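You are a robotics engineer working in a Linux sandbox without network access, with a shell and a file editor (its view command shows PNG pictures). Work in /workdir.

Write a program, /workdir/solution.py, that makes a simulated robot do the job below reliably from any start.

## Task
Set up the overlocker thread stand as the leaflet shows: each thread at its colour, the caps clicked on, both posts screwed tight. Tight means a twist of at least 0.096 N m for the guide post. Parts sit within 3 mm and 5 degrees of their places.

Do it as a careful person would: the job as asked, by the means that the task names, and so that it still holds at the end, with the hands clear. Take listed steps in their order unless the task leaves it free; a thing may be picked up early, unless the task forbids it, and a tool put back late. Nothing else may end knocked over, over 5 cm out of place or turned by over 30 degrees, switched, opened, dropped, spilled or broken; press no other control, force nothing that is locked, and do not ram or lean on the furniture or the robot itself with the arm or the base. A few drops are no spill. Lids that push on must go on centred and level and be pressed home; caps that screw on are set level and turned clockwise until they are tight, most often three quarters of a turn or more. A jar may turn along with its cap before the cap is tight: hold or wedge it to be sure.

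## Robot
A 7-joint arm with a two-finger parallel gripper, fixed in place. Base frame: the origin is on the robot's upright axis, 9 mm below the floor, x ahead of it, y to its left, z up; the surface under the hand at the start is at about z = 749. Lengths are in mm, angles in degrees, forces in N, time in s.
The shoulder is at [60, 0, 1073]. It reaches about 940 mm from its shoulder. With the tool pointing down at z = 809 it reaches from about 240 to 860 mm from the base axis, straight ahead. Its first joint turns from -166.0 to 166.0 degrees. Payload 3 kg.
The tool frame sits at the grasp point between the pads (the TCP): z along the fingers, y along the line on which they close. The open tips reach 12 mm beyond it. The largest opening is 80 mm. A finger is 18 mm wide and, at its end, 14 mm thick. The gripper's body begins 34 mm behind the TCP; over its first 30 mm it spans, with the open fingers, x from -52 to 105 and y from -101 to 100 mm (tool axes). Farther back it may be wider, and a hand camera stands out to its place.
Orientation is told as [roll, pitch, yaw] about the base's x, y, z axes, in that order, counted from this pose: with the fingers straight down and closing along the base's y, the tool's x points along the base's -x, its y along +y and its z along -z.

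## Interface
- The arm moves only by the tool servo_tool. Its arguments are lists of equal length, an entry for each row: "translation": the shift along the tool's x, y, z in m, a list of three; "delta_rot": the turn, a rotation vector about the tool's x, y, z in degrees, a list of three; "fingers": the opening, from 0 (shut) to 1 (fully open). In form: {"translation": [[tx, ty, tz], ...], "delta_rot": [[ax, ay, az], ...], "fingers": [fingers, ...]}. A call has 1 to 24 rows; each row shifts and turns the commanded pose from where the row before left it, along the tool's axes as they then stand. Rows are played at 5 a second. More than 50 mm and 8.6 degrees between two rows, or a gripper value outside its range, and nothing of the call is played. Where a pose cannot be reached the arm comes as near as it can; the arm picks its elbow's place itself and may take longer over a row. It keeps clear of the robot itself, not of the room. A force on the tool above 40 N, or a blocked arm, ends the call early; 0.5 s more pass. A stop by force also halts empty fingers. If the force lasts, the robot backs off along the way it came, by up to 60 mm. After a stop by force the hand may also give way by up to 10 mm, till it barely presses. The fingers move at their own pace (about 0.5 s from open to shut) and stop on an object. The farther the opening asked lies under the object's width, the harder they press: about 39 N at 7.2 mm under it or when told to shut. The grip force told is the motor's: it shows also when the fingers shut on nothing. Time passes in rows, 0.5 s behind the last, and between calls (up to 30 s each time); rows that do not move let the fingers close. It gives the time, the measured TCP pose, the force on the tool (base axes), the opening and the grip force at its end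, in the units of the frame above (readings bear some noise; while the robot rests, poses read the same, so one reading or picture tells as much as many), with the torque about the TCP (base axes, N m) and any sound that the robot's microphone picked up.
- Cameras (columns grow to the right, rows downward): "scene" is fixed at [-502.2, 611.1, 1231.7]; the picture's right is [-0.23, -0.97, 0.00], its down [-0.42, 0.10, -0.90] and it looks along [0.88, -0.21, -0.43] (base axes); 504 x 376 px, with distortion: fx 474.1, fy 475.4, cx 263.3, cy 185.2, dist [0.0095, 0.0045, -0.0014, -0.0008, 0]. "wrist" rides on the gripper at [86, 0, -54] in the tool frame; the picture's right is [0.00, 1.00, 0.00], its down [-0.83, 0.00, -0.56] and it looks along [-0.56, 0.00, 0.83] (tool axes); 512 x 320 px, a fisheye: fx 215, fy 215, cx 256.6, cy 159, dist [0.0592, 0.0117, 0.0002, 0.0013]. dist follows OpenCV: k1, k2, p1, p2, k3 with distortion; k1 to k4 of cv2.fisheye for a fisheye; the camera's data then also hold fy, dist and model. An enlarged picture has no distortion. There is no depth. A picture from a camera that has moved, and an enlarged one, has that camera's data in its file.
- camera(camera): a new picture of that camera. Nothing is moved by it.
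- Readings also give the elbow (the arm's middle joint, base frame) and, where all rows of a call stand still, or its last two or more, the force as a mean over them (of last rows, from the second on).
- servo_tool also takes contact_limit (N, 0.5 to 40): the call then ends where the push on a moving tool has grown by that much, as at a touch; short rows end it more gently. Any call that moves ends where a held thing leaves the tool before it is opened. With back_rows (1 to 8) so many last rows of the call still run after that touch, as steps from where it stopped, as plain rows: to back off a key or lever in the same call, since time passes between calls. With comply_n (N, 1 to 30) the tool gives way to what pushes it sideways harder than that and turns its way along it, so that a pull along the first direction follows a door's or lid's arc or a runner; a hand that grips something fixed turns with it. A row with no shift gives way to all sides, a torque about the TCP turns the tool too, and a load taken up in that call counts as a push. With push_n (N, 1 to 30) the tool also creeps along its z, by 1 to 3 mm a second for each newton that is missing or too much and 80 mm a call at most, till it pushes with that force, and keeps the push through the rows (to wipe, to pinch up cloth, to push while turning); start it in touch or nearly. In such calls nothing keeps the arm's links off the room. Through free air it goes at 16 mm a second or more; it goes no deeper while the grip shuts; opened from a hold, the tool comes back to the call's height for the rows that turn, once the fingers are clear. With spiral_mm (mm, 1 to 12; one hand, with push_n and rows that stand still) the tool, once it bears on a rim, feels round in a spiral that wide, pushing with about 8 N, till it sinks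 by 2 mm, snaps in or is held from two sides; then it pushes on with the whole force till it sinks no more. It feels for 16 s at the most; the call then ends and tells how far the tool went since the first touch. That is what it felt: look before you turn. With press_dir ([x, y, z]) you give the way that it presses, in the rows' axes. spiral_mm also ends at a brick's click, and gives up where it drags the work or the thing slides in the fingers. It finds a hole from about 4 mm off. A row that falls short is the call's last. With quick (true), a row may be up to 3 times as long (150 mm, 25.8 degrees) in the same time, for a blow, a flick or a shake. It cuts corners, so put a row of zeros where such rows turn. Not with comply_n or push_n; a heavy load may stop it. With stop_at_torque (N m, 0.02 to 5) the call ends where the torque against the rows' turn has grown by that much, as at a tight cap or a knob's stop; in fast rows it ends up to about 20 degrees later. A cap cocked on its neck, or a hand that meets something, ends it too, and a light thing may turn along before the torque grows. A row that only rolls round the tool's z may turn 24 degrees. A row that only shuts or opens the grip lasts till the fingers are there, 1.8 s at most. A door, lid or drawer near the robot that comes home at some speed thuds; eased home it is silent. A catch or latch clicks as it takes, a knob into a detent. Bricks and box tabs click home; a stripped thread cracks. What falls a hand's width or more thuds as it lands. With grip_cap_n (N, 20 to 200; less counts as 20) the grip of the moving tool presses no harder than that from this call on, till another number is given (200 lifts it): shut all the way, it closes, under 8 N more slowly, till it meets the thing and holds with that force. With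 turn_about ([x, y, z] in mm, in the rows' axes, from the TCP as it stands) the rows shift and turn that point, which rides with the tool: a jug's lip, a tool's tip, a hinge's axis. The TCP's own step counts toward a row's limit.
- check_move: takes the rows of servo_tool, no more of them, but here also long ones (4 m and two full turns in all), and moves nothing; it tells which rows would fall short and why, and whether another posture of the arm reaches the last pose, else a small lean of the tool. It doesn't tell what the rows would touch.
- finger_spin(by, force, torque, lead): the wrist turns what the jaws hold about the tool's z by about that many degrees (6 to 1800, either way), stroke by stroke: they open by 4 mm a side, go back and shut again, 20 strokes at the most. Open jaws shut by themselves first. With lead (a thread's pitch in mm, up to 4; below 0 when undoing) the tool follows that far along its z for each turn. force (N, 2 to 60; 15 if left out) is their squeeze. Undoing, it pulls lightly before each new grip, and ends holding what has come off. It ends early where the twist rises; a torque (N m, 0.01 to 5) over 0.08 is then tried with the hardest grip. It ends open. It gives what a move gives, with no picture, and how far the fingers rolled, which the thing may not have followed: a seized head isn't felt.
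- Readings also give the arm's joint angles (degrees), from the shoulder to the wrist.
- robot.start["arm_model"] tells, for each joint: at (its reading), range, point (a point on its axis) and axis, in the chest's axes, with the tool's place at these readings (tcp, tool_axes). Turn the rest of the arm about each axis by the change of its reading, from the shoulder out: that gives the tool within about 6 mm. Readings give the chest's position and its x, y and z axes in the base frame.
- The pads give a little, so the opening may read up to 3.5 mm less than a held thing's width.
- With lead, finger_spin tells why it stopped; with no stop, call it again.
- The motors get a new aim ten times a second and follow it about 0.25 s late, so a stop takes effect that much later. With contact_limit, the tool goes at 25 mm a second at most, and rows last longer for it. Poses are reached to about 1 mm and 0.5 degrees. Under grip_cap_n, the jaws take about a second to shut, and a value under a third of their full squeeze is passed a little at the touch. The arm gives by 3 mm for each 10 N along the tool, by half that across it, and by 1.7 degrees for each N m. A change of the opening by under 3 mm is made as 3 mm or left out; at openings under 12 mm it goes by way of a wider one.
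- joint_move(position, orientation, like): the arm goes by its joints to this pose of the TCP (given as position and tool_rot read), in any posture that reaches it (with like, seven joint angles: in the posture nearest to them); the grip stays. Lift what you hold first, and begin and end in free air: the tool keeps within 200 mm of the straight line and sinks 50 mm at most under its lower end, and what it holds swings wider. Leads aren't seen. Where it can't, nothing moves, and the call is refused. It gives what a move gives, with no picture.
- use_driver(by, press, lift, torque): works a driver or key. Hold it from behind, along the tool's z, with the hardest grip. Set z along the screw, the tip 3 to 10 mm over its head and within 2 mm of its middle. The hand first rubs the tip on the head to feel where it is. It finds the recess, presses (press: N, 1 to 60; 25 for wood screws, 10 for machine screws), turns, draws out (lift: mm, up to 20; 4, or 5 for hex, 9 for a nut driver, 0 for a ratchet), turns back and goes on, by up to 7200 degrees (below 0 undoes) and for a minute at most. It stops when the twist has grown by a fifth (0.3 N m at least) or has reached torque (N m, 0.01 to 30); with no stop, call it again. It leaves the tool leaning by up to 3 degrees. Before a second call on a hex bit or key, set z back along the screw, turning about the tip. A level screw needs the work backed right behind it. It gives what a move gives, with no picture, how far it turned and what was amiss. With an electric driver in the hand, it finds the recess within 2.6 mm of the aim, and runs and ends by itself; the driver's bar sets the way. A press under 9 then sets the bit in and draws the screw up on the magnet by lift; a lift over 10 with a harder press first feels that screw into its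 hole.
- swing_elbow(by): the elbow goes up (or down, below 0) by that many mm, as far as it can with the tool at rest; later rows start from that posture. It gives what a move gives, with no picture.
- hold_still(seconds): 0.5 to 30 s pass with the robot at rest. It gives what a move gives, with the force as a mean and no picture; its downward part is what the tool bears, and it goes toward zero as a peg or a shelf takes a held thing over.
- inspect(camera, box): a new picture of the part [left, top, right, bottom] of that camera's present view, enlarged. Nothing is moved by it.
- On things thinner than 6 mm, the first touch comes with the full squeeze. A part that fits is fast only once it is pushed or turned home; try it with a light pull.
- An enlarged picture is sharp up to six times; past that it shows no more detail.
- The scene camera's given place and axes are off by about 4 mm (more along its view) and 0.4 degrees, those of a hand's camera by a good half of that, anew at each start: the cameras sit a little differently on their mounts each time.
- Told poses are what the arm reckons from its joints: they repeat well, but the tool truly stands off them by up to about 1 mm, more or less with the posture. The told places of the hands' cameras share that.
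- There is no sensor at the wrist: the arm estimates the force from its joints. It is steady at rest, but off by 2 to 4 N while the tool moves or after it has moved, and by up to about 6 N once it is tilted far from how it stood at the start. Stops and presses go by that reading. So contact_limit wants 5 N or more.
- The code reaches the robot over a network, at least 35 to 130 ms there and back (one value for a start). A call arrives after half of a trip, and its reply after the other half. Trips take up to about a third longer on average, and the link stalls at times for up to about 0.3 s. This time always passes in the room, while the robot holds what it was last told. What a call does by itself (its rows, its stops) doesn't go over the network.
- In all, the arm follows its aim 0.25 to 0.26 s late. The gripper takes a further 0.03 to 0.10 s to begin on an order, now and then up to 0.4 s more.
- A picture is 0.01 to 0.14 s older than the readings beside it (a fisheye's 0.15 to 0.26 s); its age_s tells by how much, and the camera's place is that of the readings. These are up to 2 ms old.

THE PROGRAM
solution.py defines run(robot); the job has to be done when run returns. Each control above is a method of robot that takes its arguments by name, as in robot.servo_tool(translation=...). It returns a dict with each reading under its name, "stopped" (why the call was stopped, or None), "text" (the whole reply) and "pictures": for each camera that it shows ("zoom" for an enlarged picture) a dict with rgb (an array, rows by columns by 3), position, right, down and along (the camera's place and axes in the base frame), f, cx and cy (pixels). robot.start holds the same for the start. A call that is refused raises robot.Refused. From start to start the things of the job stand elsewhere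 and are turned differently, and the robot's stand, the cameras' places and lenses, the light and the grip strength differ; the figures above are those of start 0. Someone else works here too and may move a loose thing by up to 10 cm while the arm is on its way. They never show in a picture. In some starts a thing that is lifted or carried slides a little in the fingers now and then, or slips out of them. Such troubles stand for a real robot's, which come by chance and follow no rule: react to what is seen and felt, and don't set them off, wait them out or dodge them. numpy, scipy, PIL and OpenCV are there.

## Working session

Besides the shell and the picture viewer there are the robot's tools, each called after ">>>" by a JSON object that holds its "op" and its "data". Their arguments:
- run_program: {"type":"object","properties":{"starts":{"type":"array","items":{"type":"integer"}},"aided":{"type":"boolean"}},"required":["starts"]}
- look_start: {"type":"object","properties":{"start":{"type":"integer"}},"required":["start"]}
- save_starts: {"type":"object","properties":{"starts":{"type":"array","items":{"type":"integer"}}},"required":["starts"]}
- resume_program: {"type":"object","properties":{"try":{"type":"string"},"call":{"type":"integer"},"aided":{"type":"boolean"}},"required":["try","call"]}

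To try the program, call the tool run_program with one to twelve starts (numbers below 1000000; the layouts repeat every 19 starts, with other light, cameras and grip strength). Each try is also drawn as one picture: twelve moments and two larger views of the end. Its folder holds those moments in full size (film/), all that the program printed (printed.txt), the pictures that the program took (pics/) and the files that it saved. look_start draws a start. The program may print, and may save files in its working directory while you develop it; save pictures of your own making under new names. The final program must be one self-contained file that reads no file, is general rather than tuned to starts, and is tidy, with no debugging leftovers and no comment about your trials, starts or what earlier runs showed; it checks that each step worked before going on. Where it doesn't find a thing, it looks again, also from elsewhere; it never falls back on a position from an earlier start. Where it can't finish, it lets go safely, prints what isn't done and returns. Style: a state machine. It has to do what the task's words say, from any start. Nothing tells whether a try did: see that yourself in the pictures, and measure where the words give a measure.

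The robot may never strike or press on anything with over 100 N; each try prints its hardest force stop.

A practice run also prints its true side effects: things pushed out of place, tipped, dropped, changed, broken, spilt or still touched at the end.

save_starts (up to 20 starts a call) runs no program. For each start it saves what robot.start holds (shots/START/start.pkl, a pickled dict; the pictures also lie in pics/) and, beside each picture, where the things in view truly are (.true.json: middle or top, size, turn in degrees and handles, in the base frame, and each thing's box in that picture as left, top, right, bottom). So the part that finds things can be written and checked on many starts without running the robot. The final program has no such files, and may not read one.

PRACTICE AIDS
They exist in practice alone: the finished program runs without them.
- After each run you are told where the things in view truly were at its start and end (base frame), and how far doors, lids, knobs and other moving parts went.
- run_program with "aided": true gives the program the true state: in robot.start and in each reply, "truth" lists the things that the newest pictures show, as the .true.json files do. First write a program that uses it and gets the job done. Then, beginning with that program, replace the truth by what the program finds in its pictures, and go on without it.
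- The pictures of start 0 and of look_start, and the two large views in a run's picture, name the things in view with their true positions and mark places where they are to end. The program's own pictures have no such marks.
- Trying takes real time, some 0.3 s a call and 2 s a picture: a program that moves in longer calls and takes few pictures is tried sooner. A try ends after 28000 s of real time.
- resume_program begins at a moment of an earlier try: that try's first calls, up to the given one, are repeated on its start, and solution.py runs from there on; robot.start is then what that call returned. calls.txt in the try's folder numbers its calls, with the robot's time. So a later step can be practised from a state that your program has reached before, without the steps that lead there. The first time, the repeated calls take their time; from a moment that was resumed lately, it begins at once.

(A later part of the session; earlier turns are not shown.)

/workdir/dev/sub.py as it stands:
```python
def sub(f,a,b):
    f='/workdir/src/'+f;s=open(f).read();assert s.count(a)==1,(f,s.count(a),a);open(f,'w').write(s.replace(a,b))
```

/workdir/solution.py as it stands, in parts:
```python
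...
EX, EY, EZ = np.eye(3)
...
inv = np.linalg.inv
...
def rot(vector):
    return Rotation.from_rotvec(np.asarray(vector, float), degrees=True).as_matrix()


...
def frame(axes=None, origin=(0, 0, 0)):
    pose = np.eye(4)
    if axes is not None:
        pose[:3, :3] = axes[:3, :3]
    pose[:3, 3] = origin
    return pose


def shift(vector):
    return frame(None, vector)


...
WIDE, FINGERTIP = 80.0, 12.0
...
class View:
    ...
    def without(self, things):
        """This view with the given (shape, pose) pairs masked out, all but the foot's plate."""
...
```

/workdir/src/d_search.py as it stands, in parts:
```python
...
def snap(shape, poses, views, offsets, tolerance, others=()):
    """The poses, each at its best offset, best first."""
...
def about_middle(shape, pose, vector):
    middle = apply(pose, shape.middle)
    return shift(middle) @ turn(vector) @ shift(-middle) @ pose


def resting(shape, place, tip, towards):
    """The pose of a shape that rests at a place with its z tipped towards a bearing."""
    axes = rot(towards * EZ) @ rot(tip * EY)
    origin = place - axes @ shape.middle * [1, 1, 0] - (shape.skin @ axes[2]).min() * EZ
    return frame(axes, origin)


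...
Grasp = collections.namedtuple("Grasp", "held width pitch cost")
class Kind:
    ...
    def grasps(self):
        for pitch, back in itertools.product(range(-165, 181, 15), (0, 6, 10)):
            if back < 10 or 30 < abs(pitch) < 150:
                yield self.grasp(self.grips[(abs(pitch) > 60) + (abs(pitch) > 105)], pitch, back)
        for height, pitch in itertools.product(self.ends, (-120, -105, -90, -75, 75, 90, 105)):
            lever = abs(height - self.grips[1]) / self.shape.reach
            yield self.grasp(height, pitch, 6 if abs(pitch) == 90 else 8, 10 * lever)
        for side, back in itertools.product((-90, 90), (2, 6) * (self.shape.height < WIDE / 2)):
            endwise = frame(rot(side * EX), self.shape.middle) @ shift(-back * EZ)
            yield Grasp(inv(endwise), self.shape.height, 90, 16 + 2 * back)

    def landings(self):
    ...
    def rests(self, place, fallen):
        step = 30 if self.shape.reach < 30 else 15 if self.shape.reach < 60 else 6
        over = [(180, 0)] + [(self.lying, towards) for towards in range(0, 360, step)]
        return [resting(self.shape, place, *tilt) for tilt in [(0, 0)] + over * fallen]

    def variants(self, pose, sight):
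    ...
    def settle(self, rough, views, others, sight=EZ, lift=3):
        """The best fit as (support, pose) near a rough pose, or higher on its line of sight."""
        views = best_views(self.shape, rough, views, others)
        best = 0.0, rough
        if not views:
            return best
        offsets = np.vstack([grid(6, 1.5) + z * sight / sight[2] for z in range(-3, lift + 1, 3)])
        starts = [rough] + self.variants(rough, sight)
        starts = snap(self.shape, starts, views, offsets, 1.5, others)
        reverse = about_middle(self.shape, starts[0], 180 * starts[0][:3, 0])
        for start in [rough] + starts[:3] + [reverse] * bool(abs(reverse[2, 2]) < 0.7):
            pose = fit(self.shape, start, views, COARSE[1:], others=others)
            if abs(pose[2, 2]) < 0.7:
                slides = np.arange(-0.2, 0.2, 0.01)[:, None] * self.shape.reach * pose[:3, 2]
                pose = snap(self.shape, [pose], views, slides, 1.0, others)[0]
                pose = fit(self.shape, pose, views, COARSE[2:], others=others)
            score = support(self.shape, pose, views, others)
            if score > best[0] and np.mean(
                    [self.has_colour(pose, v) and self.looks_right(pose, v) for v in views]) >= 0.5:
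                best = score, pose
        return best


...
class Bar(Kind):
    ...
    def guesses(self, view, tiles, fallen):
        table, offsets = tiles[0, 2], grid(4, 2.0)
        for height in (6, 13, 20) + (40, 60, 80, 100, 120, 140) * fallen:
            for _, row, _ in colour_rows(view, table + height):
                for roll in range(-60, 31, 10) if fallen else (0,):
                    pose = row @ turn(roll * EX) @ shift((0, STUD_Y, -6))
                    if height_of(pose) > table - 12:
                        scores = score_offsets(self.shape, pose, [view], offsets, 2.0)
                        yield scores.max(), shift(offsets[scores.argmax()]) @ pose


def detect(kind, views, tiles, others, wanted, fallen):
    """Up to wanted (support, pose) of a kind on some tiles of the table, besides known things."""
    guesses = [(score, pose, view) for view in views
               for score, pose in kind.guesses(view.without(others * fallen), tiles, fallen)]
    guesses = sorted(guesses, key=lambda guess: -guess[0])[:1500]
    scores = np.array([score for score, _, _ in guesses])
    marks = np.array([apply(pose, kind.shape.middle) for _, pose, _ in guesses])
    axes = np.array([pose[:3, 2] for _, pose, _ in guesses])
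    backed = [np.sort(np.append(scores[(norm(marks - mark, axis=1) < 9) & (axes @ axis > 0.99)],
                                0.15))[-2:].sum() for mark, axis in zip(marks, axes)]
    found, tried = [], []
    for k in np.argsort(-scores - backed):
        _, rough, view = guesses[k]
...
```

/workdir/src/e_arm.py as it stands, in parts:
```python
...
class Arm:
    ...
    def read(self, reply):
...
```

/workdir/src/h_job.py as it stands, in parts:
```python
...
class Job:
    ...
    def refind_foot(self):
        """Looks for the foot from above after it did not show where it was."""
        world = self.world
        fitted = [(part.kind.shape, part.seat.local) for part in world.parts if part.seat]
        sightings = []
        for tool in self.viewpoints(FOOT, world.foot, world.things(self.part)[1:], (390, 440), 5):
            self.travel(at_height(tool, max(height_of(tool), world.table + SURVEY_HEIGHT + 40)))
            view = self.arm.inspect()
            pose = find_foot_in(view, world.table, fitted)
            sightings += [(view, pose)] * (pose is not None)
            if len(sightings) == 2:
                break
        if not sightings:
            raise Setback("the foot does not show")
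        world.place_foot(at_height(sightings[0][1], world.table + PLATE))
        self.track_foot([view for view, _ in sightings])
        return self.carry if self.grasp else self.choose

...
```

```bash
cd /workdir && cat > /tmp/ed.py <<'EOF'
exec(open('dev/sub.py').read())
sub('d_search.py', """        for side, back in itertools.product((-90, 90), (2, 6) * (self.shape.height < WIDE / 2)):
            endwise = frame(rot(side * EX), self.shape.middle) @ shift(-back * EZ)
            yield Grasp(inv(endwise), self.shape.height, 90, 16 + 2 * back)
""", """        if self.shape.height < WIDE / 2:
            for side, back in itertools.product((-90, 90), (2, 6)):
                endwise = frame(rot(side * EX), self.shape.middle) @ shift(-back * EZ)
                yield Grasp(inv(endwise), self.shape.height, 90, 16 + 2 * back)
""")
sub('d_search.py', """        over = [(180, 0)] + [(self.lying, towards) for towards in range(0, 360, step)]
        return [resting(self.shape, place, *tilt) for tilt in [(0, 0)] + over * fallen]
""", """        tilts = [(0, 0)]
        if fallen:
            tilts += [(180, 0)] + [(self.lying, towards) for towards in range(0, 360, step)]
        return [resting(self.shape, place, *tilt) for tilt in tilts]
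""")
sub('d_search.py', """        starts = snap(self.shape, starts, views, offsets, 1.5, others)
        reverse = about_middle(self.shape, starts[0], 180 * starts[0][:3, 0])
        for start in [rough] + starts[:3] + [reverse] * bool(abs(reverse[2, 2]) < 0.7):
""", """        starts = snap(self.shape, starts, views, offsets, 1.5, others)[:3]
        if abs(starts[0][2, 2]) < 0.7:
            starts.append(about_middle(self.shape, starts[0], 180 * starts[0][:3, 0]))
        for start in [rough] + starts:
""")
sub('d_search.py', """        for height in (6, 13, 20) + (40, 60, 80, 100, 120, 140) * fallen:
""", """        for height in (6, 13, 20, 40, 60, 80, 100, 120, 140) if fallen else (6, 13, 20):
""")
sub('d_search.py', """    guesses = [(score, pose, view) for view in views
               for score, pose in kind.guesses(view.without(others * fallen), tiles, fallen)]
""", """    masked = others if fallen else []
    guesses = [(score, pose, view) for view in views
               for score, pose in kind.guesses(view.without(masked), tiles, fallen)]
""")
sub('h_job.py', """            sightings += [(view, pose)] * (pose is not None)
""", """            if pose is not None:
                sightings.append((view, pose))
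""")
EOF
python3 /tmp/ed.py && sh dev/build.sh && python3 -c "import solution" && wc -l solution.py && awk 'length>100' solution.py | head; cat src/e_arm.py src/g_world.py
```

```text
2191 solution.py


# ---------------------------------------------------------------- the arm


class Setback(Exception):
    """A step did not work out; the job looks again and retries."""


class Blocked(Setback):
    """The hand did not get where it was sent, so the next attempt should go another way."""


Postures = collections.namedtuple("Postures", "joints places axes room")


class Kinematics:
    """The arm's joint model, to tell which poses it reaches with the elbow up."""

    def __init__(self, start):
        model = start["arm_model"]
        chest = frame(np.array(start["chest axes"]).T, start["chest position"])
        self.at = np.array(model["at"])
        self.low, self.high = np.array(model["range"]).T
        self.points = apply(chest, model["point"])
        self.axes = unit(np.array(model["axis"]) @ chest[:3, :3].T)
        self.tool = chest @ frame(np.array(model["tool_axes"]).T, model["tcp"])
        self.shoulder = self.points[0]

    def forward(self, joints):
        """Tool poses, joint places and joint axes for rows of joint angles."""
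        chain = np.tile(np.eye(4), (len(joints), 1, 1))
        points, axes = [], []
        for point, axis, change in zip(self.points, self.axes, (joints - self.at).T):
            points.append(chain[:, :3, :3] @ point + chain[:, :3, 3])
            axes.append(chain[:, :3, :3] @ axis)
            link = np.tile(np.eye(4), (len(joints), 1, 1))
            link[:, :3, :3] = rot(change[:, None] * axis)
            link[:, :3, 3] = point - link[:, :3, :3] @ point
            chain = chain @ link
        return chain @ self.tool, np.stack(points, 1), np.stack(axes, 1)

    def outward(self, point):
        return bearing(point - self.shoulder)

    def split(self, pose):
        """The tool's lean and spin as the arm sees them; spin breaks where the wrist ends."""
        axes = rot(-self.outward(pose[:3, 3]) * EZ) @ pose[:3, :3]
        lean = swing(-EZ, axes[:, 2])
        spin = bearing((lean.T @ axes @ DOWN)[:, 0])
        return rotvec(lean), (spin + 135) % 360 - 135

    def join(self, position, lean, spin):
        axes = rot(self.outward(position) * EZ) @ rot(lean) @ rot(spin * EZ) @ DOWN
        return frame(axes, position)

    def between(self, a, b, fractions):
        """Poses on a straight way from a to b that keeps the wrist within its range."""
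        ends = [(pose[:3, 3], *self.split(pose)) for pose in (a, b)]
        return [self.join(*((1 - t) * u + t * v for u, v in zip(*ends))) for t in fractions]

    def solve(self, poses):
        """Joint angles, places and axes, and the degrees left to the nearest limit, by pose."""
        poses = np.array(poses)
        joints = np.array([(self.outward(pose[:3, 3]), 25, 0, 105, 0, 50, -self.split(pose)[1])
                           for pose in poses])
        ease = np.array([1, 1, 0.15, 1, 1, 1, 1])
        for _ in range(25):
            tools, points, axes = self.forward(joints)
            twist = poses[:, :3, :3] @ tools[:, :3, :3].transpose(0, 2, 1)
            error = np.hstack([(poses - tools)[:, :3, 3] / 300,
                               Rotation.from_matrix(twist).as_rotvec()])
            levers = tools[:, None, :3, 3] - points
            columns = np.concatenate([np.cross(axes, levers) / 300, axes], 2) * ease[:, None]
            system = columns.transpose(0, 2, 1) @ columns + 2e-4 * np.eye(6)
            change = np.degrees(columns @ np.linalg.solve(system, error[..., None]))[..., 0] * ease
            change /= np.maximum(np.abs(change).max(1, keepdims=True) / 20, 1)
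            joints = np.clip(joints + change, self.low, self.high)
        left = np.minimum(joints - self.low, self.high - joints).min(1)
        stretch, sag, wrist_flip = joints[:, 3] - 30, 45 - np.abs(joints[:, 2]), joints[:, 5] + 5
        left = np.min([left, stretch, sag, np.maximum(wrist_flip, 6)], 0)
        return Postures(joints, points, axes, np.where(norm(error, axis=1) < 0.003, left, -1))


class Arm:
    """Moves the tool to poses and takes pictures."""

    def __init__(self, robot):
        self.robot = robot
        self.model = Kinematics(robot.start)
        self.mount, self.cast = MOUNT, None
        self.lens = View(robot.start["pictures"]["wrist"], WIDE, MOUNT)
        self.opening = WIDE
        self.heard = ""
        self.read(robot.start)

    def read(self, reply):
        axes = Rotation.from_euler("xyz", reply["tool_rot"], degrees=True).as_matrix() @ DOWN
        self.pose = frame(axes, reply["position"])
        self.gap = reply["finger_gap"]
        self.force = np.array(reply["force"])
        self.elbow = np.array(reply["elbow"])
        joints = np.array(reply["joint angles"])
        self.wound = (abs(joints[2]) > 75 or abs(joints[4]) > 95
                      or min(*(joints - self.model.low), *(self.model.high - joints)) < 2)
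        self.heard += str(reply.get("heard", ""))
        return reply

    def play(self, poses, **options):
        """Runs the tool through poses, one a row; tells why it was stopped, if it was."""
        steps = [inv(a) @ b for a, b in zip([self.pose] + poses, poses)]
        for first in range(0, len(steps), 24):
            rows = steps[first:first + 24]
            reply = self.read(self.robot.servo_tool(
                translation=[(row[:3, 3] / 1000).round(7).tolist() for row in rows],
                delta_rot=[rotvec(row).round(4).tolist() for row in rows],
                fingers=[self.opening / WIDE] * len(rows), **options))
            if "left the tool" in (reply["stopped"] or ""):
                raise Setback(reply["stopped"])
            if reply["stopped"]:
                return reply["stopped"]
        return None

    def line(self, a, b, pace):
        """Rows from a to b that start and end gently."""
        samples = self.model.between(a, b, np.linspace(0, 1, 13))
        turned = 12 * max(norm(rotvec(inv(u) @ v)) for u, v in zip(samples, samples[1:]))
        count = int(np.ceil(max(norm((b - a)[:3, 3]) / pace, turned / 8, 1e-6)))
        lengths = np.ones(1) if count < 2 else np.array([0.5, *[1] * (count - 1), 0.5])
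        return self.model.between(a, b, np.cumsum(lengths) / lengths.sum())

    def move(self, *way, pace=40, rest=0):
        """Goes through free air by the given poses, then rests for some rows."""
        start = self.pose
        poses = [pose for a, b in zip((start, *way), way) for pose in self.line(a, b, pace)]
        stopped = self.play(poses + [poses[-1]] * rest)
        if stopped:
            reached = np.argmin([apart(self.pose, pose) for pose in poses])
            self.play(self.line(self.pose, ([start] * 3 + poses)[reached], 15))
            raise Blocked(stopped)
        if apart(self.pose, way[-1]) > 12:
            raise Blocked("the arm fell short")

    def probe(self, pose, limit=7, pace=5):
        """Goes slowly to a pose and tells whether something stopped the tool on the way."""
        return bool(self.play(self.line(self.pose, pose, pace), contact_limit=limit))

    def nudge(self, offset):
        """Shifts the arm's aim, whether or not the tool can follow."""
        return self.play([shift(offset) @ self.pose] * 3)

    def grip(self, opening, rows=3):
        self.opening = float(np.clip(opening, 0, WIDE))
        self.play([self.pose] * rows)

    def spin(self, by, **options):
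        """Turns what lies between the fingers; tells how far they rolled and why they stopped."""
        reply = self.read(self.robot.finger_spin(by=by, force=20, **options))
        self.opening = min(self.gap, WIDE)
        return reply.get("fingers rolled", 0), reply["stopped"] or ""

    def lift_elbow(self):
        """Brings the elbow back up, where the plans count on it, if it has sagged to a side."""
        if norm(self.model.solve([self.pose]).places[0, 3] - self.elbow) > 60:
            with contextlib.suppress(self.robot.Refused):
                self.read(self.robot.swing_elbow(by=200))

    def climb(self, height):
        """Goes straight up to a height, or as near to it as the arm can."""
        self.play(self.line(self.pose, at_height(self.pose, max(height, height_of(self.pose))), 15))

    def unwind(self, pose):
        """Goes by the joints to a pose, in the posture that the plans count on."""
        turned = Rotation.from_matrix(pose[:3, :3] @ DOWN).as_euler("xyz", degrees=True)
        with contextlib.suppress(self.robot.Refused):
            self.read(self.robot.joint_move(
                position=pose[:3, 3].tolist(), orientation=turned.tolist(),
                like=self.model.solve([pose]).joints[0].tolist()))

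    def inspect(self, box=(140, 0, 372, 232)):
        """An enlarged picture; by default of all that lies ahead of the fingers."""
        reply = self.robot.inspect(camera="wrist", box=[int(edge) for edge in box])
        return View(reply["pictures"]["zoom"], self.gap, self.mount, self.cast)

    def zoom(self, points, margin=6):
        """An enlarged picture that takes in the given points."""
        self.lens.tool = self.pose
        self.lens.remount(self.mount)
        pixels = self.lens.project(np.asarray(points))
        size = np.array(self.lens.rgb.shape[1::-1])
        low = np.clip(pixels.min(0) - margin, (70, 0), size - (90, 20))
        high = np.clip(pixels.max(0) + margin, low + 20, size - (70, 0))
        middle, half = (low + high) / 2, np.clip((high - low) / 2, 38, 150)
        return self.inspect([*np.maximum(middle - half, 0), *np.minimum(middle + half, size)])

    def viewpoint(self, point, distance, spin, tip):
        """A tool pose, tipped about its y, whose camera sees a point ahead of the fingers."""
        axes = rot((self.model.outward(point) + spin) * EZ) @ DOWN @ rot(tip * EY)
        return frame(axes, point - axes @ (distance * SIGHT + self.mount[:3, 3]))


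# ---------------------------------------------------------------- what the robot knows


class Part:
    """A part of the kit; its pose is None while it is lost.

    From then until it has been seen from close by again, hint is where it was last.
    """

    def __init__(self, kind):
        self.kind = kind
        self.pose = self.hint = self.seat = None
        self.setbacks = 0

    def lose(self):
        if self.hint is None:
            self.hint = apply(self.pose, self.kind.shape.middle)
        else:
            self.kind.mirages.append(self.pose)
        self.pose = None


class Seat:
    """A place on the foot for a part."""

    def __init__(self, kind, x, y, z):
        self.kind, self.local = kind, shift((x, y, z))
        self.part, self.fast, self.done = None, False, False

    def fill(self, part):
        self.part, part.seat = part, self

    def empty(self):
        self.part.seat = None
        self.part, self.fast, self.done = None, False, False


class World:
    """The foot, the parts, their seats in the leaflet's order, and what else is on the table."""

    def __init__(self):
        centring, cap, post = Centring(), Cap(), Post()
        self.steps = [
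            [Seat(centring, x, 0, 0) for x in SPINDLE_X],
            [Seat(Thread(colour), x, 0, 0) for colour, x in zip(COLOURS, SPINDLE_X)],
            [Seat(cap, x, 0, CAP_SEAT) for x in SPINDLE_X],
            [Seat(post, x, STUD_Y, 0) for x in STUD_X],
            [Seat(Bar(), 0, STUD_Y, POST_SHOULDER)]]
        self.seats = sum(self.steps, [])
        kinds = sorted((seat.kind for seat in self.seats),
                       key=lambda kind: (kind.shape is not THREAD, -kind.shape.reach))
        self.parts = [Part(kind) for kind in kinds]     # those easiest to find come first
        self.foot = self.leaflet = self.spots = None
        self.zone = None    # where the hand may go
        self.top = None     # where a part may lie
        self.shunned = []   # tool poses that the hand failed to get to
        self.table = TABLE_ABOUT
        self.clutter = np.zeros((0, 3))

    def place_foot(self, pose):
        for part in self.parts:
            if part.seat:
                part.pose = pose @ inv(self.foot) @ part.pose
        self.foot = pose

    def loose(self):
        return [part for part in self.parts if part.pose is not None and not part.seat]

    def lost(self):
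        return [part for part in self.parts if part.pose is None]

    def on_foot(self, part):
        """Whether a part's middle lies over the foot's plate."""
        x, y, _ = apply(inv(self.foot) @ part.pose, part.kind.shape.middle)
        return FOOT.holds(np.array([[x, y, -PLATE / 2]]), 0)[0]

    def things(self, *but):
        """Everything of known shape as (shape, pose), the foot first."""
        fixed = [(FOOT, self.foot), (LEAFLET, self.leaflet)]
        parts = [(part.kind.shape, part.pose) for part in self.parts if part not in but]
        return [(shape, pose) for shape, pose in fixed + parts if pose is not None]

    def obstacles(self, *but):
        return np.vstack([self.table * EZ, self.clutter,
                          *(apply(pose, shape.skin) for shape, pose in self.things(*but))])

    def busy(self, *but):
        """Places at which the hand still has to work."""
        return np.array([apply(self.foot, seat.local[:3, 3]) for seat in self.seats]
                        + [part.pose[:3, 3] for part in self.loose() if part not in but])

    def recheck(self, views, *but):
        """Marks the loose parts that the views should show, and don't, as lost."""
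        for part in self.loose():
            shape, others = part.kind.shape, self.things(part)
            if part in but:
                continue
            clear = [view for view in views if view.shows(apply(part.pose, shape.middle))
                     and visible_outline(shape, part.pose, view, others)[2] > 0.75]
            if not clear:
                continue
            near = fit(shape, part.pose, clear, COARSE[1:], (2, 2, 1, 3, 3, 3), others)
            if support(shape, near, clear, others) < part.kind.sure - 0.1:
                part.lose()

    def find_lost(self, views, zone, fallen=True):
        """Looks in the views for the lost parts within a zone, upright or also fallen over."""
        tiles = grid(1200, TILE) + self.table * EZ
        tiles = tiles[zone.holds(tiles[:, None])]
        for kind in dict.fromkeys(part.kind for part in self.lost()):
            missing = [part for part in self.lost() if part.kind is kind]
            found = detect(kind, views, tiles, self.things(), len(missing), fallen)
            for part, (_, pose) in zip(missing, found):
                part.pose = pose

    def rise_on(self, seat, views):
        """How far a seat's part stands above its place, or None if it does not show there."""
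        kind, home, others = seat.kind, self.foot @ seat.local, self.things(seat.part)
        lifts = np.arange(0, kind.proud + 2)[:, None, None] * EZ + grid(1, 1)
        pose = snap(kind.shape, [home], views, lifts.reshape(-1, 3), 1.0, others)[0]
        pose = fit(kind.shape, pose, views, COARSE[2:], (1, 1, 3, 2, 2, 1), others)
        off = (pose - home)[:3, 3]
        if (support(kind.shape, pose, views, others, least=0.15) < kind.sure - 0.05
                or norm(off[:2]) > 3 or angle(pose[:3, 2], home[:3, 2]) > 5
                or not -2.5 < off[2] < kind.proud):
            return None
        seat.part.pose = pose
        return off[2]
```

```bash
cd /workdir && sed -n 1,40p src/a_geom.py; cat src/b_parts.py; cat dev/sum2.sh; cat dev/tries.py
```

```text
"""Sets up an overlocker thread stand: centring cones, threads, caps, posts, guide bar.

Parts are found by fitting their outlines to enlarged pictures of the wrist camera.
Poses are 4 x 4 matrices in the base frame; lengths are in mm, angles in degrees.
"""
import collections
import contextlib
import copy
import itertools
import re

import cv2
import numpy as np
from scipy.optimize import least_squares
from scipy.spatial import cKDTree
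from scipy.spatial.transform import Rotation

# ---------------------------------------------------------------- geometry

EX, EY, EZ = np.eye(3)
norm = np.linalg.norm
inv = np.linalg.inv


def unit(v):
    return v / np.maximum(norm(v, axis=-1, keepdims=True), 1e-9)


def rot(vector):
    return Rotation.from_rotvec(np.asarray(vector, float), degrees=True).as_matrix()


def rotvec(matrix):
    return Rotation.from_matrix(matrix[:3, :3]).as_rotvec(degrees=True)


def frame(axes=None, origin=(0, 0, 0)):
    pose = np.eye(4)
    if axes is not None:
        pose[:3, :3] = axes[:3, :3]


# ---------------------------------------------------------------- the kit

TABLE_ABOUT = 749.0
COLOURS = ("yellow", "green", "red", "blue")
SPINDLE_X = 66.0 * (np.arange(4) - 1.5)
STUD_X = (-66.0, 66.0)
DOT_Y, STUD_Y = -42.0, 51.0
PLATE, SPINDLE, CAP_SEAT, STUD, POST_SHOULDER = 18.0, 112.0, 96.3, 12.0, 180.0

# The foot's frame lies on top of its plate, in the middle of the row of spindles.
FOOT = Shape(
    *[Lathe([(8.7, 0)], (x, DOT_Y), count=24) for x in SPINDLE_X],
    *[Lathe([(2.92, 0), (2.92, 110), (1.5, SPINDLE)], (x, 0), [2], 8) for x in SPINDLE_X],
    *[Lathe([(2.94, 0), (2.94, 11), (2, STUD)], (x, STUD_Y), [0, 2], 10) for x in STUD_X],
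    Block((-136.7, -56.1, -17.4), (136.7, 66.1, -1.5)))
CENTRING = Shape(Lathe([(15.4, 0), (10.95, 36)]),
                 Lathe([(3.35, 36)], count=12), Lathe([(3.6, 0)], count=12))
THREAD = Shape(
    Lathe([(22.9, 6), (27.1, 11), (21.2, 83.4), (17.95, 88.1)], rings=[0, 3], soft=[1, 2]),
    Lathe([(18.4, 0), (17.8, 6)], count=20), Lathe([(16.1, 0)], count=12),
    Lathe([(9.9, 88.1), (9.8, 95)], count=24), Lathe([(7.57, 95)], count=16))
CAP = Shape(Lathe([(12.9, 0), (13.93, 1), (13.93, 17), (11.95, 19)], rings=[1, 2], faint=[0, 3]),
            Lathe([(3.5, 0)], count=12))
POST = Shape(
    Lathe([(7.93, 0), (7.93, 50), (7.93, 145.3)], rings=[0], count=16),
    Lathe([(8.5, 145.3), (8.5, POST_SHOULDER)], count=16),
    Lathe([(2.93, POST_SHOULDER), (2.93, 190.5), (1.5, 192)], rings=[2], count=8))
BAR = Shape(
    Block((-108, -9, 0), (108, 9, 11)),
    *[Lathe([(3.55, 11)], (x, 0), count=16) for x in STUD_X],
    *[Lathe([(7.26, 4), (7.26, 7.2)], (x, -STUD_Y), count=16) for x in SPINDLE_X],
    *[Lathe([(3.75, 7.2)], (x, -STUD_Y), count=8) for x in SPINDLE_X],
    *[Block((x - 1, -44, 4.5), (x + 1, -9, 6.5), drawn=False) for x in SPINDLE_X])
# The leaflet's z is the normal of its printed face and its y runs up that face.
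LEAFLET = Shape(Block((-235, 0, -8), (235, 315, 0)))

# ---------------------------------------------------------------- the hand

DOWN = np.diag([-1.0, 1.0, -1.0])
MOUNT = frame(np.array([[0, 1, 0], [-0.82667, 0, -0.56269], [-0.56269, 0, 0.82667]]).T,
              (85.2, 0.4, -54.2))
SIGHT = rot(-24 * EY) @ EZ      # a line of sight well clear of the fingers, in the tool's axes
WIDE, FINGERTIP = 80.0, 12.0
HAND_BODY = [
    ((-20, -103, -105), (20, 103, -36)), ((-31, -40, -105), (31, 40, -85)),
    ((-53, -47, -99), (-30, 47, -55)), ((20, -7, -102), (55, 7, -76)),
    ((55, -7, -90), (80, 7, -62)), ((72, -14, -84), (110, 14, -45)),
    ((-46, -46, -210), (46, 46, -100)), ((0, -85, -145), (85, 0, -98)),
    ((-10, 40, -125), (10, 112, -80))]


def finger_boxes(gap):
    half = gap / 2
    one = np.array([((-9, half, -9), (9, half + 14, FINGERTIP)),
                    ((-10, half + 8, -18), (10, half + 21, -7)),
                    ((-11, half + 13, -38), (11, half + 27, -16))])
    return np.vstack([one, np.sort(one * [1, -1, 1], axis=1)])


def hand_boxes(gap):
    return np.vstack([finger_boxes(gap), HAND_BODY])
sh /workdir/dev/sum.sh $1 ${2:-90} | awk '{k=$0; sub(/^[0-9]+:/,"",k); if(k!=p) print; else printf "+"; p=k}'
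import glob,sys,re,collections
o=collections.defaultdict(list)
for pat in sys.argv[1:]:
  for f in sorted(glob.glob(f'runs/{pat}*/trace.txt')):
    for blk in re.split(r'\n(?=[A-Z])',open(f).read()):
        if blk.startswith('INSERT'):
            n=blk.count('   held');k=blk.split('\n')[0].split()[-2]
            o[k].append((n,f.split('/')[1][1:].replace('_start','/'),blk.split()[1],re.findall(r'held s([\d.]+)',blk)[:1]))
for k,x in o.items(): print(k,len(x),[a[:3] for a in x if a[0]>1],sorted(a[3][0] for a in x if a[3])[:4])
```

>>> {"op": "run_program", "data": {"starts": [200,201,202,203,204,205,206,207,208,209]}}

```text
start 200: the program ran to its end; ended at 1492 s after 811 calls; force stops 0; side effects: none; picture: runs/032_start200/film.png
truly, at the start (base frame, mm): thread stand foot middle [527.0, 288.0, 802.0], turned 28.0 degrees; grey centring cone middle [721.0, 104.0, 761.0], turned -67.0 degrees; overlocker cone middle [574.0, 568.0, 790.0], turned -79.0 degrees; grey centring cone middle [607.0, -72.0, 761.0], turned 74.0 degrees; overlocker cone middle [540.0, 720.0, 760.0], turned 22.0 degrees; grey centring cone middle [698.0, -109.0, 761.0], turned -7.0 degrees; overlocker cone middle [594.0, 470.0, 790.0], turned -79.0 degrees; grey centring cone middle [665.0, 90.0, 761.0], turned 22.0 degrees; overlocker cone middle [480.0, 724.0, 760.0], turned -173.0 degrees; thread guide bar middle [523.0, -47.0, 756.0], turned -81.0 degrees; white spindle cap middle [367.0, 586.0, 752.0], turned 110.0 degrees; white spindle cap middle [395.0, 526.0, 752.0], turned -100.0 degrees; white spindle cap middle [435.0, 486.0, 752.0], turned -87.0 degrees; white spindle cap middle [499.0, 458.0, 752.0], turned -137.0 degrees; guide post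 middle [699.0, 33.0, 839.0], turned -81.0 degrees; guide post middle [716.0, -66.0, 839.0], turned -81.0 degrees
truly, at the end (base frame, mm): thread stand foot middle [527.0, 288.0, 802.0], turned 29.0 degrees; overlocker cone middle [441.0, 236.0, 802.0], turned 177.0 degrees; overlocker cone middle [500.0, 268.0, 802.0], turned 9.0 degrees; overlocker cone middle [559.0, 300.0, 802.0], turned 146.0 degrees; overlocker cone middle [616.0, 331.0, 802.0], turned -147.0 degrees; thread guide bar middle [517.0, 308.0, 940.0], turned 29.0 degrees; white spindle cap middle [616.0, 331.0, 861.0], turned 5.0 degrees; white spindle cap middle [442.0, 237.0, 861.0], turned -155.0 degrees; white spindle cap middle [500.0, 268.0, 861.0], turned -47.0 degrees; white spindle cap middle [558.0, 300.0, 861.0], turned -35.0 degrees; guide post middle [563.0, 360.0, 851.0], turned -172.0 degrees; guide post middle [447.0, 297.0, 851.0], turned -3.0 degrees; leaflet middle [876.0, 294.0, 869.0], turned -66.0 degrees
pick: the fingers met something on their way down
The thread stand is set up.

start 201: the program ran to its end; ended at 1459 s after 753 calls; force stops 0; side effects: none; picture: runs/032_start201/film.png
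truly, at the start (base frame, mm): thread stand foot middle [328.0, 488.0, 803.0], turned 72.0 degrees; grey centring cone middle [467.0, 394.0, 760.0], turned 132.0 degrees; overlocker cone middle [90.0, 570.0, 791.0], turned -128.0 degrees; grey centring cone middle [512.0, 442.0, 759.0], turned -159.0 degrees; overlocker cone middle [191.0, 593.0, 791.0], turned 143.0 degrees; grey centring cone middle [537.0, 292.0, 762.0], turned -73.0 degrees; overlocker cone middle [254.0, 669.0, 791.0], turned 34.0 degrees; grey centring cone middle [633.0, 194.0, 760.0], turned 132.0 degrees; overlocker cone middle [50.0, 758.0, 791.0], turned 119.0 degrees; thread guide bar middle [465.0, 218.0, 757.0], turned -47.0 degrees; white spindle cap middle [-17.0, 712.0, 751.0], turned 117.0 degrees; white spindle cap middle [26.0, 607.0, 753.0], turned -39.0 degrees; white spindle cap middle [4.0, 540.0, 747.0], turned 120.0 degrees; white spindle cap middle [150.0, 647.0, 753.0], turned -136.0 degrees; guide post middle [568.0, 382.0, 840.0], turned -47.0 degrees; guide post middle [637.0, 309.0, 840.0], turned -47.0 degrees
truly, at the end (base frame, mm): thread stand foot middle [328.0, 489.0, 803.0], turned 72.0 degrees; overlocker cone middle [301.0, 392.0, 803.0], turned 83.0 degrees; overlocker cone middle [321.0, 455.0, 803.0], turned 149.0 degrees; overlocker cone middle [342.0, 518.0, 803.0], turned -178.0 degrees; overlocker cone middle [364.0, 580.0, 803.0], turned 108.0 degrees; thread guide bar middle [308.0, 495.0, 942.0], turned 72.0 degrees; white spindle cap middle [322.0, 456.0, 862.0], turned -148.0 degrees; white spindle cap middle [343.0, 518.0, 862.0], turned -103.0 degrees; white spindle cap middle [364.0, 581.0, 862.0], turned 122.0 degrees; white spindle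 cap middle [301.0, 393.0, 862.0], turned 84.0 degrees; guide post middle [263.0, 440.0, 852.0], turned 82.0 degrees; guide post middle [305.0, 566.0, 852.0], turned -7.0 degrees; leaflet middle [499.0, 741.0, 871.0], turned -33.0 degrees; parts board middle [540.0, 287.0, 749.0], turned -47.0 degrees
pick: the fingers met something on their way down
pick: the fingers met something on their way down
pick: the fingers met something on their way down
The thread stand is set up.

start 202: the program ran to its end; ended at 1409 s after 727 calls; force stops 0; side effects: none; picture: runs/032_start202/film.png
truly, at the start (base frame, mm): thread stand foot middle [355.0, 435.0, 807.0], turned -133.0 degrees; grey centring cone middle [551.0, 385.0, 766.0], turned 75.0 degrees; overlocker cone middle [151.0, 733.0, 795.0], turned 114.0 degrees; grey centring cone middle [597.0, 436.0, 766.0], turned 109.0 degrees; overlocker cone middle [192.0, 593.0, 795.0], turned -36.0 degrees; grey centring cone middle [798.0, 279.0, 760.0], turned -18.0 degrees; overlocker cone middle [240.0, 661.0, 795.0], turned 115.0 degrees; grey centring cone middle [673.0, 168.0, 763.0], turned 42.0 degrees; overlocker cone middle [111.0, 651.0, 795.0], turned -36.0 degrees; thread guide bar middle [528.0, 212.0, 761.0], turned -45.0 degrees; white spindle cap middle [7.0, 587.0, 756.0], turned -97.0 degrees; white spindle cap middle [108.0, 578.0, 757.0], turned -96.0 degrees; white spindle cap middle [141.0, 489.0, 757.0], turned 88.0 degrees; white spindle cap middle [235.0, 549.0, 757.0], turned -46.0 degrees; guide post middle [625.0, 380.0, 844.0], turned -45.0 degrees; guide post middle [696.0, 309.0, 844.0], turned -45.0 degrees
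truly, at the end (base frame, mm): thread stand foot middle [356.0, 435.0, 807.0], turned -133.0 degrees; overlocker cone middle [419.0, 510.0, 807.0], turned -160.0 degrees; overlocker cone middle [376.0, 462.0, 807.0], turned 55.0 degrees; overlocker cone middle [330.0, 413.0, 807.0], turned 74.0 degrees; overlocker cone middle [284.0, 366.0, 807.0], turned -76.0 degrees; thread guide bar middle [371.0, 420.0, 946.0], turned -133.0 degrees; white spindle cap middle [285.0, 366.0, 866.0], turned -64.0 degrees; white spindle cap middle [374.0, 463.0, 866.0], turned -171.0 degrees; white spindle cap middle [330.0, 414.0, 867.0], turned -63.0 degrees; white spindle cap middle [419.0, 511.0, 866.0], turned -3.0 degrees; guide post middle [434.0, 452.0, 856.0], turned -4.0 degrees; guide post middle [345.0, 355.0, 856.0], turned -71.0 degrees; leaflet middle [592.0, 691.0, 875.0], turned -48.0 degrees; parts board middle [600.0, 284.0, 753.0], turned -45.0 degrees
The thread stand is set up.

start 203: the program ran to its end; ended at 1344 s after 717 calls; force stops 0; side effects: none; picture: runs/032_start203/film.png
truly, at the start (base frame, mm): thread stand foot middle [308.0, 515.0, 796.0], turned 78.0 degrees; grey centring cone middle [466.0, 384.0, 755.0], turned -45.0 degrees; overlocker cone middle [-5.0, 837.0, 785.0], turned 167.0 degrees; grey centring cone middle [610.0, 361.0, 755.0], turned -41.0 degrees; overlocker cone middle [72.0, 672.0, 785.0], turned 177.0 degrees; grey centring cone middle [547.0, 421.0, 755.0], turned -94.0 degrees; overlocker cone middle [72.0, 783.0, 785.0], turned -147.0 degrees; grey centring cone middle [692.0, 407.0, 752.0], turned -106.0 degrees; overlocker cone middle [-52.0, 730.0, 785.0], turned -27.0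 degrees; thread guide bar middle [466.0, 300.0, 751.0], turned -32.0 degrees; white spindle cap middle [-96.0, 675.0, 747.0], turned -23.0 degrees; white spindle cap middle [-47.0, 632.0, 747.0], turned -27.0 degrees; white spindle cap middle [4.0, 695.0, 747.0], turned -128.0 degrees; white spindle cap middle [130.0, 630.0, 744.0], turned 54.0 degrees; guide post middle [522.0, 486.0, 833.0], turned -32.0 degrees; guide post middle [607.0, 433.0, 833.0], turned -32.0 degrees
truly, at the end (base frame, mm): thread stand foot middle [308.0, 515.0, 796.0], turned 78.0 degrees; overlocker cone middle [291.0, 417.0, 797.0], turned -163.0 degrees; overlocker cone middle [306.0, 481.0, 797.0], turned 78.0 degrees; overlocker cone middle [319.0, 545.0, 797.0], turned 83.0 degrees; overlocker cone middle [332.0, 611.0, 797.0], turned 95.0 degrees; thread guide bar middle [286.0, 520.0, 935.0], turned 78.0 degrees; white spindle cap middle [333.0, 611.0, 855.0], turned -96.0 degrees; white spindle cap middle [306.0, 482.0, 855.0], turned 16.0 degrees; white spindle cap middle [319.0, 546.0, 855.0], turned -59.0 degrees; white spindle cap middle [292.0, 417.0, 855.0], turned -36.0 degrees; guide post middle [276.0, 589.0, 846.0], turned -38.0 degrees; guide post middle [249.0, 460.0, 846.0], turned 66.0 degrees; parts board middle [519.0, 387.0, 742.0], turned -32.0 degrees; leaflet middle [440.0, 790.0, 864.0], turned -34.0 degrees
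The thread stand is set up.

start 204: the program ran to its end; ended at 1415 s after 757 calls; force stops 0; side effects: none; picture: runs/032_start204/film.png
truly, at the start (base frame, mm): thread stand foot middle [663.0, 241.0, 812.0], turned -80.0 degrees; grey centring cone middle [674.0, 6.0, 771.0], turned -171.0 degrees; overlocker cone middle [572.0, 559.0, 800.0], turned -75.0 degrees; grey centring cone middle [659.0, -101.0, 771.0], turned 118.0 degrees; overlocker cone middle [515.0, 426.0, 800.0], turned -53.0 degrees; grey centring cone middle [747.0, -152.0, 771.0], turned 82.0 degrees; overlocker cone middle [625.0, 434.0, 800.0], turned 65.0 degrees; grey centring cone middle [653.0, -198.0, 768.0], turned -25.0 degrees; overlocker cone middle [538.0, 629.0, 800.0], turned -96.0 degrees; thread guide bar middle [551.0, -85.0, 766.0], turned -75.0 degrees; white spindle cap middle [458.0, 632.0, 761.0], turned 77.0 degrees; white spindle cap middle [394.0, 573.0, 762.0], turned 113.0 degrees; white spindle cap middle [457.0, 489.0, 762.0], turned -75.0 degrees; white spindle cap middle [407.0, 397.0, 762.0], turned 73.0 degrees; guide post middle [720.0, 11.0, 849.0], turned -75.0 degrees; guide post middle [745.0, -86.0, 849.0], turned -75.0 degrees
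truly, at the end (base frame, mm): thread stand foot middle [664.0, 241.0, 812.0], turned -80.0 degrees; overlocker cone middle [642.0, 338.0, 812.0], turned 135.0 degrees; overlocker cone middle [653.0, 272.0, 812.0], turned -114.0 degrees; overlocker cone middle [664.0, 207.0, 812.0], turned -25.0 degrees; overlocker cone middle [677.0, 143.0, 812.0], turned 56.0 degrees; thread guide bar middle [685.0, 245.0, 951.0], turned -80.0 degrees; white spindle cap middle [676.0, 142.0, 871.0], turned -36.0 degrees; white spindle cap middle [664.0, 207.0, 871.0], turned 78.0 degrees; white spindle cap middle [642.0, 338.0, 871.0], turned 9.0 degrees; white spindle cap middle [653.0, 273.0, 871.0], turned -31.0 degrees; guide post middle [698.0, 314.0, 861.0], turned -55.0 degrees; guide post middle [720.0, 184.0, 861.0], turned 7.0 degrees; leaflet middle [883.0, 340.0, 880.0], turned -89.0 degrees; parts board middle [650.0, -59.0, 758.0], turned -75.0 degrees
carry: stopped in row 10: the held thing left the tool; the commanded pose is now the measured one
pick: stopped in row 4: the held thing left the tool; the commanded pose is now the measured one
The thread stand is set up.

start 205: the program ran to its end; ended at 1455 s after 781 calls; force stops 0; side effects: none; picture: runs/032_start205/film.png
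truly, at the start (base frame, mm): thread stand foot middle [487.0, 503.0, 805.0], turned -53.0 degrees; grey centring cone middle [841.0, 259.0, 762.0], turned -13.0 degrees; overlocker cone middle [291.0, 566.0, 793.0], turned 48.0 degrees; grey centring cone middle [635.0, 366.0, 764.0], turned -151.0 degrees; overlocker cone middle [241.0, 623.0, 793.0], turned -39.0 degrees; grey centring cone middle [739.0, 282.0, 764.0], turned 109.0 degrees; overlocker cone middle [333.0, 658.0, 793.0], turned -39.0 degrees; grey centring cone middle [799.0, 193.0, 761.0], turned -36.0 degrees; overlocker cone middle [48.0, 729.0, 764.0], turned -131.0 degrees; thread guide bar middle [622.0, 191.0, 759.0], turned -39.0 degrees; white spindle cap middle [96.0, 678.0, 754.0], turned 136.0 degrees; white spindle cap middle [199.0, 673.0, 755.0], turned -15.0 degrees; white spindle cap middle [184.0, 521.0, 755.0], turned 178.0 degrees; white spindle cap middle [238.0, 516.0, 755.0], turned -39.0 degrees; guide post middle [701.0, 368.0, 842.0], turned -39.0 degrees; guide post middle [779.0, 306.0, 842.0], turned -39.0 degrees
truly, at the end (base frame, mm): thread stand foot middle [487.0, 503.0, 805.0], turned -53.0 degrees; overlocker cone middle [424.0, 578.0, 805.0], turned -166.0 degrees; overlocker cone middle [464.0, 525.0, 805.0], turned -45.0 degrees; overlocker cone middle [503.0, 472.0, 805.0], turned 21.0 degrees; overlocker cone middle [542.0, 420.0, 805.0], turned 179.0 degrees; thread guide bar middle [505.0, 515.0, 943.0], turned -53.0 degrees; white spindle cap middle [503.0, 473.0, 864.0], turned 76.0 degrees; white spindle cap middle [542.0, 420.0, 864.0], turned 80.0 degrees; white spindle cap middle [463.0, 526.0, 864.0], turned -150.0 degrees; white spindle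 cap middle [423.0, 579.0, 864.0], turned 163.0 degrees; guide post middle [484.0, 583.0, 854.0], turned -168.0 degrees; guide post middle [563.0, 477.0, 854.0], turned 118.0 degrees; leaflet middle [730.0, 616.0, 872.0], turned -47.0 degrees; parts board middle [686.0, 271.0, 751.0], turned -39.0 degrees
carry: stopped in row 18: the held thing left the tool; the commanded pose is now the measured one
pick: the fingers met something on their way down
The thread stand is set up.

start 206: the program ran to its end; ended at 1415 s after 759 calls; force stops 0; side effects: none; picture: runs/032_start206/film.png
truly, at the start (base frame, mm): thread stand foot middle [396.0, 505.0, 798.0], turned 55.0 degrees; grey centring cone middle [564.0, 368.0, 757.0], turned 28.0 degrees; overlocker cone middle [312.0, 749.0, 786.0], turned -32.0 degrees; grey centring cone middle [715.0, 321.0, 757.0], turned -111.0 degrees; overlocker cone middle [229.0, 672.0, 786.0], turned -48.0 degrees; grey centring cone middle [628.0, 264.0, 757.0], turned -150.0 degrees; overlocker cone middle [325.0, 644.0, 786.0], turned 23.0 degrees; grey centring cone middle [661.0, 212.0, 754.0], turned 25.0 degrees; overlocker cone middle [89.0, 703.0, 786.0], turned -52.0 degrees; thread guide bar middle [494.0, 240.0, 752.0], turned -46.0 degrees; white spindle cap middle [200.0, 789.0, 748.0], turned 153.0 degrees; white spindle cap middle [132.0, 653.0, 748.0], turned -48.0 degrees; white spindle cap middle [153.0, 611.0, 748.0], turned -66.0 degrees; white spindle cap middle [262.0, 592.0, 748.0], turned -66.0 degrees; guide post middle [595.0, 406.0, 835.0], turned -46.0 degrees; guide post middle [664.0, 334.0, 835.0], turned -46.0 degrees
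truly, at the end (base frame, mm): thread stand foot middle [395.0, 505.0, 798.0], turned 55.0 degrees; overlocker cone middle [342.0, 421.0, 798.0], turned -153.0 degrees; overlocker cone middle [381.0, 474.0, 798.0], turned -123.0 degrees; overlocker cone middle [418.0, 528.0, 798.0], turned -130.0 degrees; overlocker cone middle [455.0, 584.0, 798.0], turned -132.0 degrees; thread guide bar middle [378.0, 518.0, 936.0], turned 55.0 degrees; white spindle cap middle [418.0, 530.0, 857.0], turned 148.0 degrees; white spindle cap middle [381.0, 476.0, 857.0], turned -20.0 degrees; white spindle cap middle [456.0, 584.0, 857.0], turned 21.0 degrees; white spindle cap middle [343.0, 421.0, 857.0], turned -59.0 degrees; guide post middle [320.0, 477.0, 847.0], turned -116.0 degrees; guide post middle [395.0, 586.0, 847.0], turned 30.0 degrees; parts board middle [218.0, 691.0, 742.0], turned -48.0 degrees; leaflet middle [587.0, 740.0, 865.0], turned -41.0 degrees
pick: stopped in row 4: the held thing left the tool; the commanded pose is now the measured one
pick: the fingers met something on their way down
The thread stand is set up.

start 207: the program ran to its end; ended at 1551 s after 798 calls; force stops 0; side effects: none; picture: runs/032_start207/film.png
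truly, at the start (base frame, mm): thread stand foot middle [460.0, 383.0, 810.0], turned 92.0 degrees; grey centring cone middle [688.0, 130.0, 769.0], turned 122.0 degrees; overlocker cone middle [356.0, 710.0, 799.0], turned -52.0 degrees; grey centring cone middle [861.0, 121.0, 763.0], turned -54.0 degrees; overlocker cone middle [396.0, 589.0, 799.0], turned -28.0 degrees; grey centring cone middle [734.0, 82.0, 769.0], turned 143.0 degrees; overlocker cone middle [314.0, 767.0, 799.0], turned 32.0 degrees; grey centring cone middle [715.0, 199.0, 769.0], turned -97.0 degrees; overlocker cone middle [190.0, 785.0, 769.0], turned 46.0 degrees; thread guide bar middle [595.0, 112.0, 765.0], turned -52.0 degrees; white spindle cap middle [158.0, 688.0, 758.0], turned -162.0 degrees; white spindle cap middle [194.0, 608.0, 761.0], turned 36.0 degrees; white spindle cap middle [258.0, 560.0, 761.0], turned -52.0 degrees; white spindle cap middle [280.0, 513.0, 761.0], turned 152.0 degrees; guide post middle [711.0, 267.0, 847.0], turned -52.0 degrees; guide post middle [773.0, 189.0, 847.0], turned -52.0 degrees
truly, at the end (base frame, mm): thread stand foot middle [460.0, 383.0, 810.0], turned 92.0 degrees; overlocker cone middle [467.0, 285.0, 811.0], turned 144.0 degrees; overlocker cone middle [466.0, 350.0, 811.0], turned -73.0 degrees; overlocker cone middle [463.0, 416.0, 811.0], turned -172.0 degrees; overlocker cone middle [461.0, 483.0, 811.0], turned 84.0 degrees; thread guide bar middle [438.0, 382.0, 949.0], turned 92.0 degrees; white spindle cap middle [469.0, 284.0, 869.0], turned -177.0 degrees; white spindle cap middle [464.0, 416.0, 869.0], turned 135.0 degrees; white spindle cap middle [466.0, 351.0, 871.0], turned -91.0 degrees; white spindle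 cap middle [462.0, 482.0, 869.0], turned 16.0 degrees; guide post middle [412.0, 447.0, 859.0], turned 84.0 degrees; guide post middle [416.0, 315.0, 859.0], turned 34.0 degrees; parts board middle [314.0, 640.0, 754.0], turned -52.0 degrees
pick: the centring cone is not where it was
carry: stopped in row 12: the held thing left the tool; the commanded pose is now the measured one
carry: stopped in row 5: the held thing left the tool; the commanded pose is now the measured one
The thread stand is set up.

start 208: the program ran to its end; ended at 1304 s after 714 calls; force stops 0; side effects: none; picture: runs/032_start208/film.png
truly, at the start (base frame, mm): thread stand foot middle [561.0, 206.0, 808.0], turned -78.0 degrees; grey centring cone middle [631.0, -25.0, 767.0], turned -159.0 degrees; overlocker cone middle [543.0, 624.0, 797.0], turned 44.0 degrees; grey centring cone middle [587.0, 33.0, 765.0], turned 160.0 degrees; overlocker cone middle [461.0, 486.0, 797.0], turned -73.0 degrees; grey centring cone middle [699.0, 23.0, 767.0], turned -97.0 degrees; overlocker cone middle [557.0, 462.0, 797.0], turned -73.0 degrees; grey centring cone middle [582.0, -232.0, 764.0], turned 105.0 degrees; overlocker cone middle [432.0, 582.0, 797.0], turned -73.0 degrees; thread guide bar middle [490.0, -105.0, 763.0], turned -86.0 degrees; white spindle cap middle [371.0, 571.0, 759.0], turned 46.0 degrees; white spindle cap middle [365.0, 511.0, 759.0], turned -73.0 degrees; white spindle cap middle [382.0, 455.0, 759.0], turned -73.0 degrees; white spindle cap middle [387.0, 374.0, 759.0], turned 74.0 degrees; guide post middle [673.0, -41.0, 845.0], turned -86.0 degrees; guide post middle [681.0, -141.0, 845.0], turned -86.0 degrees
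truly, at the end (base frame, mm): thread stand foot middle [562.0, 205.0, 808.0], turned -79.0 degrees; overlocker cone middle [538.0, 300.0, 809.0], turned 55.0 degrees; overlocker cone middle [551.0, 235.0, 809.0], turned -42.0 degrees; overlocker cone middle [562.0, 171.0, 809.0], turned -173.0 degrees; overlocker cone middle [575.0, 106.0, 809.0], turned 117.0 degrees; thread guide bar middle [583.0, 210.0, 947.0], turned -79.0 degrees; white spindle cap middle [537.0, 301.0, 867.0], turned 72.0 degrees; white spindle cap middle [550.0, 237.0, 867.0], turned -15.0 degrees; white spindle cap middle [563.0, 172.0, 867.0], turned 156.0 degrees; white spindle cap middle [576.0, 107.0, 867.0], turned 127.0 degrees; guide post middle [594.0, 279.0, 857.0], turned -174.0 degrees; guide post middle [619.0, 149.0, 857.0], turned -37.0 degrees; leaflet middle [813.0, 283.0, 876.0], turned -74.0 degrees
pick: the fingers met something on their way down
The thread stand is set up.

start 209: the program ran to its end; ended at 1632 s after 838 calls; force stops 2, the hardest at 60 N; side effects: none; picture: runs/032_start209/film.png
truly, at the start (base frame, mm): thread stand foot middle [347.0, 439.0, 806.0], turned 59.0 degrees; grey centring cone middle [591.0, 183.0, 765.0], turned -163.0 degrees; overlocker cone middle [148.0, 758.0, 795.0], turned -178.0 degrees; grey centring cone middle [604.0, 339.0, 762.0], turned -129.0 degrees; overlocker cone middle [230.0, 703.0, 795.0], turned 110.0 degrees; grey centring cone middle [694.0, 81.0, 765.0], turned -68.0 degrees; overlocker cone middle [272.0, 623.0, 795.0], turned -41.0 degrees; grey centring cone middle [536.0, 305.0, 759.0], turned 41.0 degrees; overlocker cone middle [136.0, 611.0, 795.0], turned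 135.0 degrees; thread guide bar middle [565.0, 107.0, 761.0], turned -43.0 degrees; white spindle cap middle [25.0, 614.0, 757.0], turned 125.0 degrees; white spindle cap middle [72.0, 540.0, 757.0], turned 34.0 degrees; white spindle cap middle [110.0, 499.0, 757.0], turned -176.0 degrees; white spindle cap middle [215.0, 546.0, 757.0], turned -12.0 degrees; guide post middle [658.0, 277.0, 843.0], turned -43.0 degrees; guide post middle [731.0, 208.0, 843.0], turned -43.0 degrees
truly, at the end (base frame, mm): thread stand foot middle [347.0, 439.0, 806.0], turned 59.0 degrees; overlocker cone middle [300.0, 350.0, 807.0], turned 121.0 degrees; overlocker cone middle [333.0, 408.0, 807.0], turned 42.0 degrees; overlocker cone middle [369.0, 465.0, 807.0], turned 42.0 degrees; overlocker cone middle [401.0, 523.0, 807.0], turned -154.0 degrees; thread guide bar middle [328.0, 451.0, 945.0], turned 59.0 degrees; white spindle cap middle [402.0, 522.0, 865.0], turned -176.0 degrees; white spindle cap middle [334.0, 408.0, 865.0], turned 118.0 degrees; white spindle cap middle [368.0, 465.0, 865.0], turned -83.0 degrees; white spindle cap middle [300.0, 352.0, 865.0], turned -99.0 degrees; guide post middle [341.0, 520.0, 855.0], turned 107.0 degrees; guide post middle [273.0, 406.0, 855.0], turned -38.0 degrees; parts board middle [166.0, 613.0, 750.0], turned -41.0 degrees
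carry: stopped in row 20: the held thing left the tool; the commanded pose is now the measured one
pick: the fingers met something on their way down
pick: stopped in row 2: the force on the tool passed its limit at 40 N (the readings are from after the stop); the commanded pose is now the measured one
screw: the arm fell short
verify: the arm fell short
The thread stand is set up.
```

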